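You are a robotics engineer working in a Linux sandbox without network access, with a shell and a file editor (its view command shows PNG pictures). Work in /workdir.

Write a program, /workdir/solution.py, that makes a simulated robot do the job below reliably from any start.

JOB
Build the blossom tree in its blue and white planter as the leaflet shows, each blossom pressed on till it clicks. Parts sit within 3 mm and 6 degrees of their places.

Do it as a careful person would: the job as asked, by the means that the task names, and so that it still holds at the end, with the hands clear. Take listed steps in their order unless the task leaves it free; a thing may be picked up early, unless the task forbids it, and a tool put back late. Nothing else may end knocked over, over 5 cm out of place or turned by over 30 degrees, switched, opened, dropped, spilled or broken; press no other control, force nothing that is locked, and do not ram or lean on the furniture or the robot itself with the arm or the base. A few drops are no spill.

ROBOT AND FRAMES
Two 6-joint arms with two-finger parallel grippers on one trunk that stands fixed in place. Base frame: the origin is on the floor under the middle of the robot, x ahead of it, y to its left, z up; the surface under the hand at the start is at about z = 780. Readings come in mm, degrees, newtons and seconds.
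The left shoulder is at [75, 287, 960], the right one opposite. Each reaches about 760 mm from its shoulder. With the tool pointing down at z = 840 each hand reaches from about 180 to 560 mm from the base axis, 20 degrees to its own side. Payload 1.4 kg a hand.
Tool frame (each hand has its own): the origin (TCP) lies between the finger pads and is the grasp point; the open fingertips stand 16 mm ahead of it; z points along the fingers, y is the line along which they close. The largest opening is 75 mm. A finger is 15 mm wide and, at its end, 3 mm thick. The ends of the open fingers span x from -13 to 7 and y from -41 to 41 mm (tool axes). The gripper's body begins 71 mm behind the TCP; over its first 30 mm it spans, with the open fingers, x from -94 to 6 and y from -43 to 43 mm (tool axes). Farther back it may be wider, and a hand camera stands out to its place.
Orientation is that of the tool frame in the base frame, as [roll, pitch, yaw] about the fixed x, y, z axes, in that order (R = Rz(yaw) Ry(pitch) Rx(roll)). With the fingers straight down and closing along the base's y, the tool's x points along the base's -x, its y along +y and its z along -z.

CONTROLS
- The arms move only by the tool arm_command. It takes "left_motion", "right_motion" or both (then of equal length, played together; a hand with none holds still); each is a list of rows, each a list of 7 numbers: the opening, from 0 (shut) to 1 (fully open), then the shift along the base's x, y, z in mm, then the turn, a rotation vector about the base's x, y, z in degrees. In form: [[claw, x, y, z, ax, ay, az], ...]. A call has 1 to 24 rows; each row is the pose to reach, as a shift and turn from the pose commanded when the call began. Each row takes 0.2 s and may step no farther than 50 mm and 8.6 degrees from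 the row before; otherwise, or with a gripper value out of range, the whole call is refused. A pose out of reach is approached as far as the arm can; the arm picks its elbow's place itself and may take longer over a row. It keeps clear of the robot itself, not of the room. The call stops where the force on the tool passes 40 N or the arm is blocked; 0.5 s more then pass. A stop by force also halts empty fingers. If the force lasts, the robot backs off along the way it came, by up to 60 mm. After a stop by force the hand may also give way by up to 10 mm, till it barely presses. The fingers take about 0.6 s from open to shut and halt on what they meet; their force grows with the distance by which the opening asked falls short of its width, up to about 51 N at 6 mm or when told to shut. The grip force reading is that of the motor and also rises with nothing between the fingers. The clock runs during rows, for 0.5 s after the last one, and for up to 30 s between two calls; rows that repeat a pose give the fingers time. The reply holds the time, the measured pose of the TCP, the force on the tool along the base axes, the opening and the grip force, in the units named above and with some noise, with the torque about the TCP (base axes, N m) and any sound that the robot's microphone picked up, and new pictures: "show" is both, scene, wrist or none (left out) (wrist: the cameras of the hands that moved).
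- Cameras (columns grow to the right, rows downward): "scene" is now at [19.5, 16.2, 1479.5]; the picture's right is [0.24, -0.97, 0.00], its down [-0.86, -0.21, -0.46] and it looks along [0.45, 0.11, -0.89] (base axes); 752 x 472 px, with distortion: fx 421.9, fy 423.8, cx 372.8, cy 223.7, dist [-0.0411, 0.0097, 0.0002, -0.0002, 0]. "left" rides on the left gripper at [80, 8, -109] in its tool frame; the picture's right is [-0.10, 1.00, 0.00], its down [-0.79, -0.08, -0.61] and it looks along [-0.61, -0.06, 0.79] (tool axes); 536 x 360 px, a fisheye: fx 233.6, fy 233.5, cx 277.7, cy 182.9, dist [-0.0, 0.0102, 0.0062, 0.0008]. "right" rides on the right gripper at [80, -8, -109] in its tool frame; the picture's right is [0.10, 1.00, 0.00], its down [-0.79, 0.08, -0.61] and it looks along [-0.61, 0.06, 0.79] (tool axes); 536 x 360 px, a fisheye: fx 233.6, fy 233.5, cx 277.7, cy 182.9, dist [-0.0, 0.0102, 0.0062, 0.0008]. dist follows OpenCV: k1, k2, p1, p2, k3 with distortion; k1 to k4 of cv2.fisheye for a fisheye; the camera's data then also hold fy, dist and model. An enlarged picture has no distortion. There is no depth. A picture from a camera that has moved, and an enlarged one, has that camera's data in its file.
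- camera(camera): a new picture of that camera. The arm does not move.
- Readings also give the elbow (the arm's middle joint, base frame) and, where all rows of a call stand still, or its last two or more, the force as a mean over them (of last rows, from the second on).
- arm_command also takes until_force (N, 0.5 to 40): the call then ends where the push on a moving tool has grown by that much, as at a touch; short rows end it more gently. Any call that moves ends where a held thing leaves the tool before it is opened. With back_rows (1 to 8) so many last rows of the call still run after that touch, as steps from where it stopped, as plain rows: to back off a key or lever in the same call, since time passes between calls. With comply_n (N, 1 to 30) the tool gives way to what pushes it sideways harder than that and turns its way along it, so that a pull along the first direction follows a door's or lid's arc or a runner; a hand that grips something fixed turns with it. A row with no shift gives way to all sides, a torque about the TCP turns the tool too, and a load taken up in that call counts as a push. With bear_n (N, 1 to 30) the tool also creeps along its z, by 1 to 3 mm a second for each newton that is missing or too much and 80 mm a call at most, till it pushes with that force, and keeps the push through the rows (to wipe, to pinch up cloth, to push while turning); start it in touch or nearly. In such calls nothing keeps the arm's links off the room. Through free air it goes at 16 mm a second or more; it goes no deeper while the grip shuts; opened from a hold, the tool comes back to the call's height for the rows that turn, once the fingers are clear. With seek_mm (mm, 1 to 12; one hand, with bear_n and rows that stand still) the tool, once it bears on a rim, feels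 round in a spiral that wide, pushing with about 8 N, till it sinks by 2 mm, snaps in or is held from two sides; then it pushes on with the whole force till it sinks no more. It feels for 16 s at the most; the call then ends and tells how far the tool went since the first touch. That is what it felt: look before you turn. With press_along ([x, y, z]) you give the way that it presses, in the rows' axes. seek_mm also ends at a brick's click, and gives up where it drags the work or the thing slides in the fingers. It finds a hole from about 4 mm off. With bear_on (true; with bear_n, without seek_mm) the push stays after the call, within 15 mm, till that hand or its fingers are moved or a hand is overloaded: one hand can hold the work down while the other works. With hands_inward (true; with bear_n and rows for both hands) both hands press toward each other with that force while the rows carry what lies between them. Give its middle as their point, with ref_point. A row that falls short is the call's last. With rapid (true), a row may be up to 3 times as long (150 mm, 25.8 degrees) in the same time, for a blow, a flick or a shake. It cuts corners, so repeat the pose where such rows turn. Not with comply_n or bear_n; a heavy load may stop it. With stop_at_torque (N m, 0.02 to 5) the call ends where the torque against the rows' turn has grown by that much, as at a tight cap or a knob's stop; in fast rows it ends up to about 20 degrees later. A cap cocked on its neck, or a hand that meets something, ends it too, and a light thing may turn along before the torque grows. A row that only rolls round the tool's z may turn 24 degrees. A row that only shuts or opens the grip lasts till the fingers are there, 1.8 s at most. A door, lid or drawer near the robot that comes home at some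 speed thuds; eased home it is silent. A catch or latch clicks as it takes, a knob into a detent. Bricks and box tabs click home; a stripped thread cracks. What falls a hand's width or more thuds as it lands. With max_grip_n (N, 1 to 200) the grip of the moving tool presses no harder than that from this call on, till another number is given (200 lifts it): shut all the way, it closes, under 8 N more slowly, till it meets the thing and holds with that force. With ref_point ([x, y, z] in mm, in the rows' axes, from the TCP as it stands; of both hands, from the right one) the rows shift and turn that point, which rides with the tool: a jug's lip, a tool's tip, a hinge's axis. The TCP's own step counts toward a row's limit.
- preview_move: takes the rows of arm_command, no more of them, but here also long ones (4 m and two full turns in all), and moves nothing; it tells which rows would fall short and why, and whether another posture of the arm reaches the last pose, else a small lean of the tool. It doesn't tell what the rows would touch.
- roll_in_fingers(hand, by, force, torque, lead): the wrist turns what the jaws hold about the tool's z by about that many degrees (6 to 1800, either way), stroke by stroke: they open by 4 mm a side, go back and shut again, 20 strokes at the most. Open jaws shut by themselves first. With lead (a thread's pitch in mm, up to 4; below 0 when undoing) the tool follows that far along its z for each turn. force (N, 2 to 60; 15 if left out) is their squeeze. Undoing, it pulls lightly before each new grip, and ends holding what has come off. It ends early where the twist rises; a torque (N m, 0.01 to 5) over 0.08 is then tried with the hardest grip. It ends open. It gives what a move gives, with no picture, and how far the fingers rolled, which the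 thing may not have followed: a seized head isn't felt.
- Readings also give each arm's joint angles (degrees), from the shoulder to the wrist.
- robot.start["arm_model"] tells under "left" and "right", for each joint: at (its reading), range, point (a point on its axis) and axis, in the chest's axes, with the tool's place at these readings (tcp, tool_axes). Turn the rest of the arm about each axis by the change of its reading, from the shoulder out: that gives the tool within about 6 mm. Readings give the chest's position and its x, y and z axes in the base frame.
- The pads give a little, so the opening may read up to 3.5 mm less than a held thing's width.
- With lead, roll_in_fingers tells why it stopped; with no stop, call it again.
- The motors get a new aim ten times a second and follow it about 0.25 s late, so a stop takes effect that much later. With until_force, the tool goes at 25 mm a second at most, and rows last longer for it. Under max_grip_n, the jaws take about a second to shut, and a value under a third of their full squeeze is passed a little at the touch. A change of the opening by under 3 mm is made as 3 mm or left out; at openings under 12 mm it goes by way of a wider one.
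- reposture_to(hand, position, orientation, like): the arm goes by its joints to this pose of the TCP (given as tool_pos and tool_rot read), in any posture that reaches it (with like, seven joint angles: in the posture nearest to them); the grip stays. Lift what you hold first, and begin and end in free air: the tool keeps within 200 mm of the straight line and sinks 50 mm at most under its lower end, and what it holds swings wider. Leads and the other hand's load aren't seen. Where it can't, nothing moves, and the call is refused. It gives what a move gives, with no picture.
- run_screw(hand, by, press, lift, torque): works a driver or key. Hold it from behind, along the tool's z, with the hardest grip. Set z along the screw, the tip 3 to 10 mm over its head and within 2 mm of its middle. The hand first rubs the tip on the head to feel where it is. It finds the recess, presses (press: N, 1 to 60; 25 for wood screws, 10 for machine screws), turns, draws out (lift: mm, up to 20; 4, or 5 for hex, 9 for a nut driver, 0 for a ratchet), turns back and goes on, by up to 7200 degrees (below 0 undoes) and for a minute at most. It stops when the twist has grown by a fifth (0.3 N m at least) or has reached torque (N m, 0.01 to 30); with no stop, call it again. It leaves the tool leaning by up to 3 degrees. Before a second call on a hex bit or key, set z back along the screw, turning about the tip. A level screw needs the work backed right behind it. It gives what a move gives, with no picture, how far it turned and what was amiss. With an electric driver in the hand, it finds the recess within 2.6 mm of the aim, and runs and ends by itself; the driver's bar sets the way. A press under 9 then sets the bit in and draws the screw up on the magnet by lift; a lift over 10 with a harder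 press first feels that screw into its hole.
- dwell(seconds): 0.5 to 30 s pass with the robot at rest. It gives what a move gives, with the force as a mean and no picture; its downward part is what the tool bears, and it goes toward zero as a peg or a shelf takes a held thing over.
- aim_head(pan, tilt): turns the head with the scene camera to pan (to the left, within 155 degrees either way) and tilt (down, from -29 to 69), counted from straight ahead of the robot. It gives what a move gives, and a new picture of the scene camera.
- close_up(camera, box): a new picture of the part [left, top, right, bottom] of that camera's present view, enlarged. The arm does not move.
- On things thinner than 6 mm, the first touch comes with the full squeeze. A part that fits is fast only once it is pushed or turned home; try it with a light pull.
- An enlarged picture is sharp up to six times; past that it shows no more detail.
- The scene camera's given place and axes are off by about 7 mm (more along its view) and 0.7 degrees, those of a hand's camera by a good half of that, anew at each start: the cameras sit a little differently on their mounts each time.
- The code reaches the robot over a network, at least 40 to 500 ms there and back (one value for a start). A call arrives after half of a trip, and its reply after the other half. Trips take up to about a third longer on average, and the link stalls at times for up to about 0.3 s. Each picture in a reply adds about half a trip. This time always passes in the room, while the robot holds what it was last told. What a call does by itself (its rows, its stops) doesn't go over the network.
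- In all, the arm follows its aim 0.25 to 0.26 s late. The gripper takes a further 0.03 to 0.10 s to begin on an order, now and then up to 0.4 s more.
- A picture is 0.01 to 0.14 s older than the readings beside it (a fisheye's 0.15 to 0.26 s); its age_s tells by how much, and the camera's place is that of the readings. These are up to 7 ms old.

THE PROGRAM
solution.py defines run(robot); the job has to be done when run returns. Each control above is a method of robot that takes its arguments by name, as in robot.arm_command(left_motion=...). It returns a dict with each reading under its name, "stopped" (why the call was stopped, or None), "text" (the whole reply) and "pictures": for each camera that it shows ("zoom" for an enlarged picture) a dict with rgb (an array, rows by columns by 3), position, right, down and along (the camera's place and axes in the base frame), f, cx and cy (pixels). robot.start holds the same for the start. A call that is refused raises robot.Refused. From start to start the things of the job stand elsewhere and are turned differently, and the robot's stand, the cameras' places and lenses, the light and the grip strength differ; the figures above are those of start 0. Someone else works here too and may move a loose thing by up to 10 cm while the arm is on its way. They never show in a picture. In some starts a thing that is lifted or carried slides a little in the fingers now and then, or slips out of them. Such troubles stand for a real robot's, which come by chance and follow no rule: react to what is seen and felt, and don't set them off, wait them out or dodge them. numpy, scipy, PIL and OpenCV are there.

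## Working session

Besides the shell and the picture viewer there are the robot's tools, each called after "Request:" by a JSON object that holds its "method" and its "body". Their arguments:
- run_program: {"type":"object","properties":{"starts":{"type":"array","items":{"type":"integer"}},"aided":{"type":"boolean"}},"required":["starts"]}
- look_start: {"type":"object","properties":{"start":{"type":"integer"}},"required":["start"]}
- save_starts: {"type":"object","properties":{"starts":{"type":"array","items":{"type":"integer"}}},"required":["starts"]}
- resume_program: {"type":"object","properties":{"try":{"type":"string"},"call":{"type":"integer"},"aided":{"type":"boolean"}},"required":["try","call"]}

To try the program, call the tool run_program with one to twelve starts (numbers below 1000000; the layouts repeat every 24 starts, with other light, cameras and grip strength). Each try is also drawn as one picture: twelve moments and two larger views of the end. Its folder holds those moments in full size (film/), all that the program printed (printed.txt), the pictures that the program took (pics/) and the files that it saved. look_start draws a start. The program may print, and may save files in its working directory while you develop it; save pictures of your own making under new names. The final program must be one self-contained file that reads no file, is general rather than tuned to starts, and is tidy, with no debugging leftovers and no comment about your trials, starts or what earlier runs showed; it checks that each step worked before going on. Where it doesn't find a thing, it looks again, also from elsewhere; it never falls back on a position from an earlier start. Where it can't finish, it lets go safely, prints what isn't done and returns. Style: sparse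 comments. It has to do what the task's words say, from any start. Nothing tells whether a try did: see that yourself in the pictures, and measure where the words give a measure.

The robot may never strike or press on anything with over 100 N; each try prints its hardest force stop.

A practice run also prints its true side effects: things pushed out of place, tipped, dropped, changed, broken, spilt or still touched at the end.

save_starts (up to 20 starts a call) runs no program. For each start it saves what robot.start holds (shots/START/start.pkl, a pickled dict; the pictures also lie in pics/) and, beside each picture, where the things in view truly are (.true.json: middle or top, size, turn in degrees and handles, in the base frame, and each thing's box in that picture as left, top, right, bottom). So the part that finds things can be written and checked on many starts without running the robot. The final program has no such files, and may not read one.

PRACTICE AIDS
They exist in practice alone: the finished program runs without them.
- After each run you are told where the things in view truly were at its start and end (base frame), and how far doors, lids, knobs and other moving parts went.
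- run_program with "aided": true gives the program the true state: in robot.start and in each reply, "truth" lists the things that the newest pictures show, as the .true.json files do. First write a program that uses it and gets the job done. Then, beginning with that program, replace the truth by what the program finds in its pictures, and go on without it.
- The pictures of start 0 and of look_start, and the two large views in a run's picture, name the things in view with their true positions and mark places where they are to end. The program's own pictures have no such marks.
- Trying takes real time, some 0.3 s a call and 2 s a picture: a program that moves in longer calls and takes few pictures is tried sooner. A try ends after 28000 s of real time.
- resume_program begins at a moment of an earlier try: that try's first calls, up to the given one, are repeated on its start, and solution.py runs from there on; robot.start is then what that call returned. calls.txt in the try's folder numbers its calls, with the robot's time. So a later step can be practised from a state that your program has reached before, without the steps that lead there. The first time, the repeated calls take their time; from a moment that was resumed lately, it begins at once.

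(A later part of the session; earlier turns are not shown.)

```bash
cd /workdir/dev; cat src/a_geom.py src/b_parts.py
```

```text
"""Builds the blossom tree: plate, trunk, envelope, two branches and six blossoms.

Every part has a model. Their poses and the errors of the arms and cameras are kept in one belief that is fitted
to the pictures, and each move is planned from that belief. Lengths are in mm, angles in degrees.
"""
import contextlib
import functools
import itertools

import cv2
import numpy as np
from scipy.spatial import ConvexHull
from scipy.spatial.transform import Rotation

TABLE = 780.0
X, Y, UP = np.eye(3)


# ---------------------------------------------------------------- geometry

def vec(*values):
    return np.array(values, float)


def norm(v):
    return np.linalg.norm(v, axis=-1)


def dot(u, v):
    return (u * v).sum(-1)


def unit(v):
    return v / np.maximum(norm(v), 1e-12)[..., None]


def turn(rotvec):
    rotvec = np.asarray(rotvec, float)
    matrices = Rotation.from_rotvec(np.radians(rotvec).reshape(-1, 3)).as_matrix()
    return matrices.reshape(rotvec.shape + (3,))


def turn_of(R):
    return np.degrees(Rotation.from_matrix(R.reshape(-1, 3, 3)).as_rotvec()).reshape(R.shape[:-1])


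def about(axis, angle):
    return turn(np.asarray(angle, float)[..., None] * axis)


def angle_about(axis, u, v):
    return np.degrees(np.arctan2(dot(axis, np.cross(u, v)), dot(u, v) - dot(u, axis) * dot(v, axis)))


def rotate(R, v):
    return (R @ v[..., None])[..., 0]


def frame(R=np.eye(3), p=(0, 0, 0)):
    p = np.asarray(p, float)
    T = np.zeros(np.broadcast_shapes(R.shape[:-2], p.shape[:-1]) + (4, 4))
    T[..., :3, :3], T[..., :3, 3], T[..., 3, 3] = R, p, 1
    return T


def shift(x, y, z):
    return frame(p=(x, y, z))


def spin(angle):
    return frame(about(UP, angle))


def inv(T):
    back = np.swapaxes(T[..., :3, :3], -1, -2)
    return frame(back, -rotate(back, T[..., :3, 3]))


def apply(T, points):
    return np.asarray(points, float) @ np.swapaxes(T[..., :3, :3], -1, -2) + (T[..., None, :3, 3] if T.ndim > 2 else T[:3, 3])


def moved(T, by):
    return frame(T[..., :3, :3], T[..., :3, 3] + by)


def gap(A, B):
    """The shift and the turn, in base axes, that take pose B to pose A."""
    turned = turn_of(A[..., :3, :3] @ np.swapaxes(B[..., :3, :3], -1, -2))
    return np.concatenate([A[..., :3, 3] - B[..., :3, 3], turned], -1)


def yaw_of(T):
    return np.degrees(np.arctan2(T[..., 1, 0], T[..., 0, 0]))


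def tilt_of(T):
    return np.degrees(np.arccos(np.clip(T[..., 2, 2], -1, 1)))


def wrap(angle):
    return (angle + 180) % 360 - 180


def ramp(x, low, high):
    return np.clip((x - low) / (high - low), 0, 1)


def square_to(axis):
    return unit(np.cross(axis, Y if abs(axis[1]) < 0.95 else X))


def box(low, high):
    return np.array([[x, y, z] for x in (low[0], high[0]) for y in (low[1], high[1])
                     for z in (low[2], high[2])], float)


def ring(centre, radius, axis=UP, sides=12):
    return centre + radius * about(axis, np.arange(sides) * 360 / sides) @ square_to(axis)


def lathe(x, y, profile, sides=12):
    return np.vstack([ring(vec(x, y, z), r, sides=sides) for z, r in profile])


def egg(radii):
    levels = np.radians([-75, -45, -20, 0, 20, 45, 75])
    return lathe(0, 0, zip(np.sin(levels), np.cos(levels)), 14) * radii


def limb(*nodes):
    """Convex pieces of a tube through nodes (x, y, z, radius)."""
    nodes = np.asarray(nodes, float)
    along = unit(np.diff(nodes[:, :3], axis=0))
    axes = unit(np.vstack([along[:1], along[1:] + along[:-1], along[-1:]]))
    rings = [ring(node[:3], node[3], axis) for node, axis in zip(nodes, axes)]
    return [np.vstack(pair) for pair in zip(rings, rings[1:])]


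class Shape:
    """A union of convex pieces, given as lists by colour; plain pieces hide and block but are not looked for."""

    def __init__(self, grain=5.0, accuracy=0.2, margin=0.0, **pieces):
        self.accuracy, self.margin = accuracy, margin
        self.colours = np.array([colour for colour, group in pieces.items() for _ in group])
        pieces = [piece for group in pieces.values() for piece in group]
        self.points = np.vstack(pieces)
        self.first = np.cumsum([0] + [len(p) for p in pieces])
        self.low, self.high = self.points.min(0), self.points.max(0)
        self.middle, self.radius = (self.low + self.high) / 2, norm(self.high - self.low) / 2
        self.centres = np.array([(p.min(0) + p.max(0)) / 2 for p in pieces])
        self.radii = np.array([norm(p - c).max() for p, c in zip(pieces, self.centres)])
        hulls = [ConvexHull(p) for p in pieces]
        faces = [np.unique(hull.equations.round(5), axis=0) for hull in hulls]
        most = max(map(len, faces))
        self.planes = np.array([f[np.arange(most) % len(f)] for f in faces])
        skin = [self.points]
        for hull, radius in zip(hulls, self.radii):
            n = int(2 * radius / grain) + 1
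            mix = np.array([(i, j, n - i - j) for i in range(n + 1) for j in range(n + 1 - i)]) / n
            skin.append((mix @ hull.points[hull.simplices]).reshape(-1, 3))
        skin = np.vstack(skin)
        skin = skin[np.argsort(-norm(skin - self.middle))]
        self.skin = skin[np.unique(np.floor(skin / grain), axis=0, return_index=True)[1]]

    def hits(self, origin, directions):
        """Distance along each ray to each piece; inf where it misses or is as near as a camera's own housing."""
        to = self.centres - origin
        ahead = directions @ to.T
        ray, piece = np.nonzero(dot(to, to) - ahead ** 2 < self.radii ** 2)
        planes = self.planes[piece]
        slope = np.einsum('ijk,ik->ij', planes[..., :3], directions[ray])
        t = -(planes[..., :3] @ origin + planes[..., 3]) / np.where(np.abs(slope) < 1e-9, 1e-9, slope)
        enter = np.where(slope < 0, t, -np.inf).max(1)
        leave = np.where(slope >= 0, t, np.inf).min(1)
        out = np.full(ahead.shape, np.inf)
        met = (enter < leave) & (enter > 35)
        out[ray[met], piece[met]] = enter[met]
        return out

    def distance(self, points, far):
        """The least distance from the points to the shape, at most far and negative inside."""
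        points = points[((points > self.low - far) & (points < self.high + far)).all(1)]
        for centre, radius, planes in zip(self.centres, self.radii, self.planes):
            near = points[norm(points - centre) < radius + max(far, 0)]
            if len(near):
                far = min(far, (near @ planes[:, :3].T + planes[:, 3]).max(1).min())
        return far


# ---------------------------------------------------------------- models of the parts and of the gripper

def twig_ends(pins):
    return [lathe(x, y, [(z - 7.1, 3.0), (z - 3.0, 5.2), (z, 5.2)]) for x, y, z in pins]


def pin_pieces(pins):
    return [lathe(x, y, [(z, 2.0), (z + 5.2, 2.0), (z + 6.7, 1.6), (z + 7.7, 0.7)]) for x, y, z in pins]


def socket_piece(x, y, z):
    return np.vstack([box((-7.6, -7.6, -16.6), (7.6, 7.6, 0)), box((-5, -5, -23.7), (5, 5, -16.6))]) + (x, y, z)


def branch_shape(main, twig, pins):
    stub = lathe(0, 0, [(0, 7.6), (16.5, 6.9)])
    return Shape(brown=[stub] + limb(*main) + limb(*twig) + twig_ends(pins), gold=pin_pieces(pins),
                 plain=[box((-4, -4, -BRANCH_PEG), (4, 4, 0))])


def finger_shape(side):
    sections = [(16, -1.9, 3.4, 0.2, 2.1, 0.5, 0.4, 1, 1), (13, -6.1, 7, 0, 3.6, 1.1, 1.4, 1.9, 2),
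                (0, -18.3, 6.3, 0.1, 6, 3, 1.4, 3.4, 4.6), (-18, -35.1, 6.1, 1.3, 11.6, 3.7, 1.9, 4.1, 8.6),
                (-40, -58.4, 5.1, 2.4, 21.8, 5.8, 1.7, 8, 18.2), (-62, -61, 6.1, 3.2, 29.1, 5, 3.1, 20, 23.6)]
    rings = [np.array([[x0, y0, z], [x1, y0, z], [x0 + c0, y1, z], [x1 - c1, y1, z], [x0, y0 + e0, z], [x1, y0 + e1, z]])
             for z, x0, x1, y0, y1, c0, c1, e0, e1 in sections]
    pieces = [np.vstack(pair) * (1, side, 1) for pair in zip(rings, rings[1:])]
    return Shape(5.0, 0.6, black=pieces[:-1], plain=[pieces[-1], box((-96, 4, -66), (-55, 35, -41)) * (1, side, 1)])


SOIL, RIM, MOSS = 46.0, 52.0, 8.0
TRUNK_PEG, BRANCH_PEG, PIN = 28.0, 15.5, 7.7
RACK_TOP, BOARD_TOP = 38.0, 8.0
HOLE, SLOT, STONE = vec(-25, 0, 0), vec(42, -27, 0), vec(14.8, 9.4, 0)
SOCKETS = [vec(-46, 0, 55.5), vec(64, 0, 83.8)]
TRUNK_PINS = [vec(-18, 0, 122.2), vec(28, 0, 140.2)]
LONG_PINS = [vec(-72, 0, 36), vec(-26, -20, 48)]
SHORT_PINS = [vec(48.2, 3.8, 34), vec(8.2, -32.2, 33.8)]
STEM = [(0.7, 0, 10, 12.6), (-2.9, 0, 28.2, 11.5), (7.4, 0, 53.7, 9.7), (20, 0, 80.6, 7.7), (19.1, 0, 108, 5.9),
        (28.2, 0, 134.7, 3.9)]
TRUNK_ARMS = [[(-4.8, 0, 22.2, 7.9), (-27.1, 0, 26.4, 6.7), (-46.1, 0, 33.1, 5.5)],
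              [(8.9, 0, 52, 6.9), (37.1, 0, 54.4, 6.3), (64.5, 0, 61.3, 5.5)]]
TRUNK_TWIG = [(21.6, 0, 93.5, 5.1), (-3.9, 0, 103.3, 3.8), (-18, 0, 116.5, 3)]
LONG_LIMB = [(3.8, 0, 11.4, 6.1), (-22.1, 0, 24.1, 5.2), (-48.9, 3.8, 22.3, 4.3), (-72.1, -0.3, 30.2, 3.5)]
SHORT_LIMB = [(-4.1, -0.5, 11.5, 6.3), (24.6, 4, 21.2, 4.7), (48.3, 3.8, 28.1, 3.5)]
LONG_TWIG = [(-21.8, 1.4, 23.2, 5.3), (-24.2, -12, 31, 3.5), (-26, -20.1, 42.3, 3)]
SHORT_TWIG = [(2.5, 0.1, 13.4, 4.4), (6.2, -17.9, 18.7, 3.8), (8.3, -32.3, 27.7, 3)]

PLANTER = Shape(
    8.0,
    blue=[box((*low, RIM - 4.8), (*high, RIM)) for low, high in (
        ((-77, -52), (77, -42.6)), ((-77, 42.6), (77, 52)), ((-77, -52), (-67.3, 52)), ((67.3, -52), (77, 52)))],
    plain=[box((-75, -50, 0), (75, 50, SOIL - 1))])
PLATE = Shape(
    8.0,
    green=[box((*low, 0), (*high, MOSS)) for low, high in (
        ((-66, -41), (-33.5, 41)), ((-16.5, -22.8), (66, 41)), ((-66, 8.5), (66, 41)), ((-66, -41), (26.3, -8.5)),
        ((-66, -41), (66, -31.2)), ((57.7, -41), (66, 41)), ((-66, -22.8), (66, -8.5)))],
    grey=[lathe(*STONE[:2], [(MOSS, 12.5), (20, 13.2), (31, 12.6), (37, 10), (41, 4)])])
TRUNK = Shape(
    brown=[lathe(0, 0, [(0, 18.1), (13.3, 13.1)])] + limb(*STEM) + limb(*TRUNK_TWIG) + limb(*TRUNK_ARMS[0]) + limb(*TRUNK_ARMS[1])
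    + [socket_piece(*at) for at in SOCKETS] + twig_ends(TRUNK_PINS),
    gold=pin_pieces(TRUNK_PINS), plain=[box((-7, -7, -TRUNK_PEG), (7, 7, 0))])
ENVELOPE = Shape(red=[box((-14, -2.5, 0), (14, 2.5, 56))])
LONG = branch_shape(LONG_LIMB, LONG_TWIG, LONG_PINS)
SHORT = branch_shape(SHORT_LIMB, SHORT_TWIG, SHORT_PINS)
BLOSSOM = Shape(
    4.0,
    yellow=list(apply(spin(72 * np.arange(5)) @ frame(about(Y, -7.7), (9.25, 0, 15.5)), egg((7.37, 6.95, 3.84)))),
    orange=[egg((4.05, 4.05, 3.2)) + (0, 0, 17.6)], green=[lathe(0, 0, [(0, 5.64), (14, 7.37)])])
RACK = Shape(50.0, plain=[box((-130, -100, 0), (130, 100, 8)), box((-52, 33, 0), (127, 77, RACK_TOP)),
                          box((-57, -67, 0), (62, -23, RACK_TOP)), box((80, 41, 0), (120, 69, 48))])
STAND = Shape(100.0, margin=6.0,
              white=[np.vstack([box((-210, -97, 0), (210, -92, 3)), box((-210, 42, 262), (210, 47, 265))])],
              plain=[np.vstack([box((-210, -92, 0), (210, -84, 1)), box((-210, 45, 260), (210, 53, 262))]),
                     np.vstack([box((-170, -92, 0), (170, 97, 1)), box((-170, 45, 260), (170, 97, 262))]),
                     box((-210, -92, 0), (210, 97, 5))])
BACKDROP = Shape(300.0, plain=[box((0, -900, 0), (400, 900, 72))])

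DEPTH = {PLATE: RIM - SOIL, TRUNK: TRUNK_PEG, ENVELOPE: 16.0, LONG: BRANCH_PEG, SHORT: BRANCH_PEG, BLOSSOM: PIN}

# A seated part's play: sideways, up and down, in lean and in yaw.
PLAY = {PLATE: (0.8, 0.4, 0.3, 0.8), TRUNK: (0.5, 0.4, 1.5, 1.5), ENVELOPE: (0.7, 0.6, 3, 1.5), LONG: (0.5, 0.5, 2.5, 2),
        SHORT: (0.5, 0.5, 2.5, 2), BLOSSOM: (0.2, 0.3, 0.7, 3)}

FINGERS = [finger_shape(1), finger_shape(-1)]
PALM = Shape(8.0, plain=[box((-94, -46, -90), (7, 46, -61)), lathe(-44, 0, [(-200, 30), (-88, 30)]),
                          box((-94, -20, -114), (-60, 20, -85)), box((70, -21, -131), (98, 21, -101))]
             + limb((-20, 0, -120, 10), (80, 0, -117, 12)))
```

```bash
cd /workdir/dev; cat src/d_arm.py src/e_belief.py src/f_rig.py
```

```text
# ---------------------------------------------------------------- arm geometry

JOINTS = [0, 1, 3, 4, 5, 6]


class Arm:
    """Kinematics of one arm. Postures and poses may come in stacks."""

    def __init__(self, start, side):
        model = start['arm_model'][side]
        chest = frame(np.array(start['chest axes'], float).T, start['chest position'])
        self.at = np.array(model['at'])[JOINTS]
        self.low, self.high = np.array(model['range'])[JOINTS].T
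        self.points = apply(chest, np.array(model['point'])[JOINTS])
        self.axes = unit(np.array(model['axis'])[JOINTS] @ chest[:3, :3].T)
        self.home = frame(turn(turn_of(chest[:3, :3] @ np.array(model['tool_axes']).T)), apply(chest, model['tcp']))

    def links(self, q):
        """How each link has moved from the model's posture."""
        R = about(self.axes, q - self.at)
        T = frame(R, self.points - rotate(R, self.points))
        for i in range(1, 6):
            T[..., i, :, :] = T[..., i - 1, :, :] @ T[..., i, :, :]
        return T

    def tool(self, q):
        return self.links(q)[..., 5, :, :] @ self.home

    def pivots(self, q):
        T = self.links(q)
        return rotate(T[..., :3, :3], self.points) + T[..., :3, 3]

    def twists(self, q, point):
        """Shift of the point (mm) and turn (radians) for a degree of each joint."""
        axes = np.radians(rotate(self.links(q)[:, :3, :3], self.axes))
        return np.vstack([np.cross(axes, point - self.pivots(q)).T, axes.T])

    def solve(self, pose):
        """The elbow-up posture for a tool pose; nan where it is too far."""
        p, a = self.points, self.axes
        side = a[1]
        wrist = p[5] + a[5] * dot(p[4] - p[5], a[5])
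        motion = pose @ inv(self.home)
        target = rotate(motion[..., :3, :3], wrist) + motion[..., :3, 3] - p[0]
        swing = angle_about(a[0], wrist - p[0], target)
        back = about(a[0], -swing)
        R = back @ motion[..., :3, :3]
        pointing = R @ a[5]
        lean = np.degrees(np.arcsin(np.clip(pointing @ side, -1, 1)) - np.arcsin(a[5] @ side))
        lean = lean * np.sign(np.cross(a[4], a[5]) @ side)
        pitch = angle_about(side, about(a[4], lean) @ a[5], pointing)
        roll = angle_about(a[5], side, about(a[4], -lean) @ about(side, -pitch) @ R @ side)
        reach = rotate(back, target) + p[0] - about(side, pitch) @ (wrist - p[3]) - p[1]
        upper, fore = p[2] - p[1], p[3] - p[2]
        cosine = (norm(reach) ** 2 - upper @ upper - fore @ fore) / (2 * norm(upper) * norm(fore))
        elbow = np.degrees(np.arccos(np.clip(cosine, -1, 1))) - angle_about(side, upper, fore)
        shoulder = angle_about(side, upper + about(side, elbow) @ fore, reach)
        q = wrap(self.at + np.stack([swing, shoulder, elbow, pitch - shoulder - elbow, lean, roll], -1))
        return np.where(np.abs(cosine)[..., None] < 1, q, np.nan)

    def room(self, q):
        """Degrees left to the nearest joint limit; the elbow counts as at its limit when nearly straight."""
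        low = np.maximum(self.low, [-180, -180, 16, -180, 15, -180])
        high = np.minimum(self.high, [180, 180, 180, 180, 165, 180])
        return np.nan_to_num(np.minimum(q - low, high - q), nan=-99).min(-1)


# ---------------------------------------------------------------- the belief

class Tool(Body):
    """A hand's true tool frame: the read posture plus each joint's fixed offset and its changing slack."""

    SLACK = 0.35

    def __init__(self, arm):
        super().__init__()
        self.arm, self.read, self.errors = arm, arm.at, np.zeros(12)

    @property
    def offset(self):
        return self.errors[:6] + self.errors[6:]

    def twists(self, point):
        return np.tile(self.arm.twists(self.read + self.offset, point), 2)

    def correct(self, error):
        self.errors = self.errors + error
        self.local = self.arm.tool(self.read + self.offset)


class Belief:
    """A Kalman filter over the poses of bodies. Spreads are in mm and degrees."""

    def __init__(self):
        self.bodies, self.cov = [], np.zeros((0, 0))

    def add(self, body, spread):
        """Takes the body in, or forgets what was known of it."""
        if body.slot is None:
            body.slot = slice(len(self.cov), len(self.cov) + len(spread))
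            self.cov = np.pad(self.cov, (0, len(spread)))
            self.bodies.append(body)
        self.cov[body.slot], self.cov[:, body.slot], body.rest = 0, 0, None
        self.loosen(body, spread)
        return body

    def loosen(self, body, spread):
        """Allows for a chance move of the body; one that rests in a seat stays within the seat's play."""
        noise = np.diag(np.asarray(spread, float))
        if body.rest is not None:
            play = np.repeat(PLAY[body.shape], (2, 1, 2, 1))
            noise = np.diag(np.minimum(spread, play))
            keep = np.sqrt(1 - np.square(noise.diagonal() / play))
            self.fade(body, keep)
            body.correct((1 - keep) * gap(inv(body.local) @ body.rest, np.eye(4)))
        elif not isinstance(body, Tool):
            noise = np.kron(np.eye(2), body.pose[:3, :3].T) @ noise
        self.cov[body.slot, body.slot] += noise @ noise.T

    def fade(self, body, keep):
        self.cov[body.slot] *= keep[:, None]
        self.cov[:, body.slot] *= keep

    def drive(self, tool, posture):
        """Moves a tool to a new reading; a joint's slack is forgotten as that joint travels."""
        travel = np.abs(posture - tool.read)
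        keep = np.r_[np.ones(6), np.exp(-travel / 25 - 0.12 * ramp(travel, 0.05, 1.0))]
        self.fade(tool, keep)
        self.loosen(tool, tool.SLACK * np.sqrt(1 - keep ** 2))
        tool.read = posture
        tool.correct(tool.errors * (keep - 1))

    def sensitivity(self, body, point):
        out = np.zeros((6, len(self.cov)))
        while body is not None:
            if body.slot is not None:
                out[:, body.slot] = body.twists(point)
            body = body.parent
        return out

    def between(self, body, other, point):
        return self.sensitivity(body, point) - self.sensitivity(other, point)

    def doubt(self, body, other, point):
        """Covariance of the point on the body as seen from the other body."""
        rows = self.between(body, other, point)[:3]
        return rows @ self.cov @ rows.T

    def attach(self, body, parent):
        """Lets the body ride on another parent from now on."""
        pose, change = body.pose, np.eye(len(self.cov))
        change[body.slot] = np.linalg.solve(body.twists(pose[:3, 3]), self.between(body, parent, pose[:3, 3]))
        self.cov = change @ self.cov @ change.T
        body.parent, body.local, body.rest = parent, pose if parent is None else inv(parent.pose) @ pose, None

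    def correct(self, error):
        for body in self.bodies:
            body.correct(error[body.slot])

    def observe(self, rows, miss, spread):
        gain = self.cov @ rows.T @ np.linalg.inv(rows @ self.cov @ rows.T + np.diag(np.square(spread)))
        self.cov = self.cov - gain @ rows @ self.cov
        self.correct(gain @ miss)

    def assume(self, body, other, pose, spread):
        """Takes as known that the body has about this pose in the other's frame, within spreads along its axes."""
        base = np.eye(4) if other is None else other.pose
        local = np.kron(np.diag([1, np.degrees(1)]), base[:3, :3].T)
        rows = local @ self.between(body, other, body.pose[:3, 3])
        self.observe(rows, gap(pose, inv(base) @ body.pose), spread)

    def save(self):
        return self.cov.copy(), [dict(vars(body)) for body in self.bodies]

    def restore(self, saved):
        self.cov = saved[0].copy()
        for body, state in zip(self.bodies, saved[1]):
            vars(body).update(state)

    def align(self, view, group, scene):
        """Brings a doubtful group of things near its place in the picture."""
        point = np.mean([thing.middle for thing in group], 0)
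        rows = view.slopes(point).T @ self.between(group[0], view, point)[:3]
        doubt, scale = np.sqrt(np.linalg.eigvalsh(rows @ self.cov @ rows.T)[-1]), view.scale(point)
        if doubt > 1.2 * scale:
            miss, score = find_shift(view, group, scene, min(3.5 * doubt, 45 * scale))
            if score > 0.2:
                self.observe(rows, miss, [max(1.5 * scale, 1.5)] * 2)

    def refine(self, pairs, scene):
        total, cov = np.zeros(len(self.cov)), self.cov
        for reach, width in ((6, 3), (3.5, 1.5), (2, 0.7), (1.5, 0.4)):
            edges = [e for e in (Edges(view, thing, scene, reach) for view, thing in pairs) if e.count >= 8]
            for _ in range(3):
                matrix, vector = np.zeros_like(cov), np.zeros_like(total)
                for e in edges:
                    rows = self.between(e.thing, e.view, e.thing.middle)
                    a, b = e.evidence(width)
                    matrix += rows.T @ a @ rows
                    vector += rows.T @ b
                cov = np.linalg.solve(np.eye(len(cov)) + self.cov @ matrix, self.cov)
                step = cov @ (vector + matrix @ total) - total
                self.correct(step)
                total += step
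        self.cov = (cov + cov.T) / 2
        return {(e.view, e.thing): e.support() for e in edges}

    def fit(self, views, things, scene):
        """Fits the belief to the pictures. Gives each visible thing's best support; poor fits change nothing."""
        pairs = [(view, thing) for view in views for thing in things if len(outline(view, thing, scene)[0]) >= 6]
        saved, result = self.save(), {thing: 0.0 for _, thing in pairs}
        while pairs:
            for view, root in dict.fromkeys((view, thing.root) for view, thing in pairs):
                self.align(view, [t for v, t in pairs if v is view and t.root is root], scene)
            support = self.refine(pairs, scene)
            pairs = [pair for pair in support if support[pair] >= POOR]
            if len(pairs) == len(support):
                for view, thing in pairs:
                    result[thing] = max(result[thing], support[view, thing])
                break
            self.restore(saved)
        return result


# ---------------------------------------------------------------- hands, cameras and plain moves

OPEN = 75.0
POOR = 0.4
LEADS = np.array([[-0.5, 0.26, -0.43, -0.72, -0.74, -0.67], [0.5, 0.23, 0.75, 0.57, 0.74, 0.62]])
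LEADS_BY_LEVER = np.array([[0, -4.4, -2.5, -4.2, 0, 0], [0, 2.2, 0, 4.7, 0, 0]])
RUN_UP = vec(0.7, 1.4, 1.5, 1.8, 1.8, 1.5)
STIFFNESS = vec(80, 80, 80, 10, 10, 10)
SHOULDER, PITCH = np.eye(6)[[1, 3]]
PARK = vec(-20, -20, 100, 50, 90, 0)


class Trouble(Exception):
    """A step did not work."""


def paced(start, end, rows):
    """Evenly eased steps from start (left out) to end."""
    part = (1 - np.cos(np.pi * np.arange(1, rows + 1) / rows)) / 2
    return start + part[:, None] * (end - start)


class Camera(Body):
    """A camera on its mount; lens is its whole picture, for aiming enlargements."""

    def __init__(self, name, picture, parent, mount_as_read):
        super().__init__(inv(mount_as_read) @ camera_pose(picture), parent, name=name)
        self.nominal, self.mount_as_read = self.local, mount_as_read
        self.lens = self.view(picture)

    def view(self, picture):
        return View(picture, self, self.mount_as_read @ self.nominal)


class Hand:
    def __init__(self, start, side, belief):
        self.side, self.belief, self.arm = side, belief, Arm(start, side)
        self.tool = belief.add(Tool(self.arm), [1.5] * 6 + [Tool.SLACK] * 6)
        self.fingers = [Body(parent=self.tool, shape=shape, name='finger') for shape in FINGERS]
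        self.palm = Body(parent=self.tool, shape=PALM)
        self.limbs = [Body(shape=Shape(30.0, plain=limb((*a, 48), (*b, 48))))
                      for a, b in zip(self.arm.points[1:4], self.arm.points[2:5])]
        self.held = self.camera = None
        self.read(start)
        self.camera = Camera(side, start['pictures'][side], self.tool, self.arm.tool(self.q))
        belief.add(self.camera, [3, 3, 3, 0.3, 0.3, 0.3])
        self.aim, self.opening, self.gape = self.q, min(self.width, OPEN), 0.0
        self.sense, self.learnt, self.trust = np.zeros(6), np.zeros((2, 6)), np.zeros((2, 6))

    def read(self, reply):
        """Takes in the readings; the finer tool position sharpens the rounded joint angles."""
        q = np.array(reply[self.side + '_joint angles'])[JOINTS]
        place = self.arm.tool(q)[:3, 3]
        rows = self.arm.twists(q, place)[:3]
        self.q = q + rows.T @ np.linalg.solve(rows @ rows.T + 1.5 * np.eye(3), reply[self.side + '_tool_pos'] - place)
        self.width = reply[self.side + '_gripper_width']
        self.force = np.array(reply[self.side + '_wrist_force'])
        self.belief.drive(self.tool, self.q)
        for finger, sign in zip(self.fingers, (1, -1)):
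            finger.local = shift(0, sign * self.width / 2, 0)
        for body, link in zip(self.limbs, self.arm.links(self.q)[1:]):
            body.local = link
        if self.camera:
            self.camera.mount_as_read = self.arm.tool(self.q)

    @property
    def pose(self):
        return self.tool.pose

    @property
    def bodies(self):
        return self.fingers + [self.palm] + self.limbs

    def exact_posture(self, pose):
        """The readings at which the tool truly has this pose."""
        return self.arm.solve(pose) - self.tool.offset

    def overbent(self, q):
        return np.nan_to_num(q[..., 3] - np.clip(q[..., 3], self.arm.low[3] + 3, self.arm.high[3] - 3))

    def posture(self, pose):
        """The exact posture or, where the wrist cannot bend so far, one that leans about the same point."""
        q = self.exact_posture(pose)
        for _ in range(4 * self.overbent(q).any()):
            axis = self.arm.links(np.nan_to_num(q))[..., 0, :3, :3] @ self.arm.axes[3]
            pose = frame(about(axis, -0.6 * self.overbent(q)) @ pose[..., :3, :3], pose[..., :3, 3])
            q = self.exact_posture(pose)
        return q

    def reached(self, q):
        return self.arm.tool(q + self.tool.offset)

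    def levers(self, q, point):
        """Torque (N m) on each joint for a newton along each base axis at the point."""
        return np.degrees(self.arm.twists(q, point)[:3].T) / 1000

    def lead(self, q, sense):
        """How far the aim must lie ahead of each joint, for friction and weight, as it runs in the sense or rests."""
        lever = np.abs(self.levers(q, apply(self.arm.tool(q), (-30, 0, -100)))[:, 2])
        back, forth = LEADS + LEADS_BY_LEVER * lever + self.learnt
        return (back + forth) / 2 + sense * (forth - back) / 2

    def learn(self, goal):
        """Corrects the leads by how far the joints ended from the goal of a steady run."""
        used = (self.sense > 0).astype(int), np.arange(6)
        self.learnt[used] -= 0.45 * np.clip(self.q - goal, -1.2, 1.2) / (1 + self.trust[used])
        self.trust[used] = np.minimum(self.trust[used] + 0.5, 1)

    def burden(self, goal, point):
        """The weight at the point that would keep the joints as far from the goal as they are."""
        give = np.degrees(self.levers(self.q, point)[:, 2] / STIFFNESS)
        return (goal - self.q) @ give / (give @ give)


class Rig:
    """The robot, the belief and the known things around."""

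    def __init__(self, robot):
        self.robot, self.belief, self.things = robot, Belief(), []
        self.snapped, self.gaze = False, None
        start = robot.start
        self.hands = [Hand(start, side, self.belief) for side in ('left', 'right')]
        neck = camera_pose(start['pictures']['scene'])
        self.head = Camera('scene', start['pictures']['scene'], Body(neck), neck)
        self.belief.add(self.head, [6, 6, 8, 0.6, 0.6, 0.6])

    @property
    def scene(self):
        return self.things + [body for hand in self.hands for body in hand.bodies]

    def other(self, hand):
        return self.hands[hand is self.hands[0]]

    def call(self, name, **arguments):
        try:
            reply = getattr(self.robot, name)(**arguments)
        except self.robot.Refused as refusal:
            raise Trouble(f'{name} was refused: {refusal}') from None
        self.snapped |= 'snap' in str(reply.get('heard'))
        if 'left_tool_pos' in reply:
            for hand in self.hands:
                hand.read(reply)
        return reply

    def aim_head(self, pan, tilt):
        picture = self.call('aim_head', pan=pan, tilt=tilt)['pictures']['scene']
        self.head.parent.local = self.head.mount_as_read = camera_pose(picture)
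        self.belief.loosen(self.head, [0.5, 0.5, 0.5, 0.1, 0.1, 0.1])
        self.head.lens, self.gaze = self.head.view(picture), (pan, tilt)
        return self.head.lens

    def glance(self, camera):
        return camera.view(self.call('camera', camera=camera.name)['pictures'][camera.name])

    def zoom(self, camera, point, radius):
        """An enlarged picture of a ball around the point, or None where that is out of view."""
        lens = camera.lens
        uv = lens.project(point)
        if not lens.inside(uv, 5):
            return None
        half = np.clip(lens.f[1] * np.arctan(radius / norm(point - lens.pose[:3, 3])), lens.size[1] / 12, 165)
        half = half * (np.ones(2) if lens.fisheye else lens.size / lens.size[1])
        uv = np.clip(uv, half, lens.size - half)
        reply = self.call('close_up', camera=camera.name, box=np.r_[uv - half, uv + half].round(1).tolist())
        return camera.view(reply['pictures']['zoom'])

    def look(self, cameras, point, radius, things):
        views = [view for view in (self.zoom(camera, point, radius) for camera in cameras) if view]
        return self.belief.fit(views, things, self.scene)

    def play(self, hand, aims, **options):
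        """Sends the arm's aim through these postures, in steps that a row allows."""
        path = [hand.aim]
        for aim in np.clip(aims, hand.arm.low + 0.5, hand.arm.high - 0.5):
            probes = hand.arm.tool(np.linspace(path[-1], aim, 9))
            steps = 8 * gap(probes[1:], probes[:-1])
            count = int(max(norm(steps[:, :3]).max() / 44, norm(steps[:, 3:]).max() / 7.5)) + 1
            path.extend(np.linspace(path[-1], aim, count + 1)[1:])
        for first in range(1, len(path), 24):
            part = np.array(path[first:first + 24])
            rows = np.c_[np.full(len(part), hand.opening / OPEN), gap(hand.arm.tool(part), hand.arm.tool(hand.aim))]
            reply = self.call('arm_command', **{hand.side + '_motion': rows.round(4).tolist()}, **options)
            hand.aim = part[-1]
            if reply['stopped'] or 'out of reach' in reply['text']:
                hand.aim, hand.sense = hand.q, np.zeros(6)
                raise Trouble(f'the {hand.side} arm stopped: {reply["stopped"] or "out of reach"}')

    def anchor(self, hand):
        """Sets the arm's aim anew, in free air."""
        pose = hand.arm.tool(hand.q)
        self.call('reposture_to', hand=hand.side, position=pose[:3, 3].tolist(), like=np.insert(hand.q, 2, 0).tolist(),
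                  orientation=Rotation.from_matrix(pose[:3, :3]).as_euler('xyz', degrees=True).tolist())
        hand.aim, hand.sense = hand.arm.solve(pose), np.zeros(6)

    def follow(self, hand, path):
        """Moves through postures, each joint's aim leading it."""
        if not np.isfinite(path).all():
            raise Trouble(f'the {hand.side} arm cannot reach that far')
        kept = np.exp(-np.abs(path[-1] - hand.q).max() / 15)
        hand.learnt, hand.trust = hand.learnt * (0.25 + 0.75 * kept), hand.trust * kept
        senses, moving = [], np.abs(path - hand.q).max(0) > 0.05
        for step in np.diff(np.vstack([hand.q, path]), axis=0):
            hand.sense = np.where(np.abs(step) > 0.01, np.sign(step), hand.sense)
            senses.append(hand.sense * moving)
        aims = path + hand.lead(path[-1], np.array(senses))
        self.play(hand, [*aims, aims[-1], aims[-1], path[-1] + hand.lead(path[-1], 0)])

    def swing(self, hand, *postures, pace=35):
        """Moves by the joints through the postures, at about pace mm a row."""
        path = [hand.q]
        for q in postures:
            step = gap(hand.arm.tool(q), hand.arm.tool(path[-1]))
            length = max(norm(step[:3]), 6 * norm(step[3:]), 5 * np.abs(q - path[-1]).max())
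            path.extend(paced(path[-1], q, int(1.3 * length / pace) + 3))
        self.follow(hand, np.array(path[1:]))

    def slide(self, hand, pose, pace=12):
        """Moves the tool along a straight line."""
        start, step = hand.pose, gap(pose, hand.pose)
        steps = paced(0, step, int(1.3 * max(norm(step[:3]), 6 * norm(step[3:])) / pace) + 3)
        self.follow(hand, hand.posture(frame(turn(steps[:, 3:]) @ start[:3, :3], start[:3, 3] + steps[:, :3])))

    def approach(self, hand, pose, point, away):
        """Comes to the pose from about the point's shift away, so that every joint ends a steady run, as it can be repeated."""
        goal = hand.posture(pose)
        if not np.isfinite(goal).all():
            raise Trouble(f'the {hand.side} arm cannot reach that far')
        runs = np.stack(np.meshgrid(*[[-1.7, -1, 1, 1.7]] * 6), -1).reshape(-1, 6) * RUN_UP
        shifts = runs @ hand.arm.twists(goal, point)[:3].T
        along = shifts @ unit(away)
        cost = 3 * norm(shifts - along[:, None] * unit(away)) + np.abs(along - norm(away)) + norm(runs)
        run = runs[np.argmin(cost + 30 * (runs[:, 1] > 0) + 30 * (hand.arm.room(goal + runs) < 1.5) + 2 * (runs * hand.sense > 0).sum(1))]
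        back = paced(hand.q, goal + run, int(np.abs((goal + run - hand.q) / RUN_UP).max() / 1.5) + 3)
        self.follow(hand, np.vstack([back, back[-1:], np.linspace(goal + run, goal, 8)[1:]]))
        hand.learn(goal)

    def push(self, hand, point, force):
        """Pushes with the force at the point, from where the arm stands."""
        strained = np.degrees(hand.levers(hand.q, point) @ force / STIFFNESS)
        hand.sense, share = np.sign(strained), vec(0.4, 0.7, 1, 1, 1)[:, None]
        self.play(hand, hand.q + share * strained + hand.lead(hand.q, 0.7 * share * np.clip(strained, -1, 1)))

    def relax(self, hand):
        self.play(hand, [hand.q + hand.lead(hand.q, 0)] * 2)

    def jaws(self, hand, opening, **options):
        hand.opening = float(np.clip(opening, 0, OPEN))
        self.play(hand, [hand.aim] * 3, **options)
```

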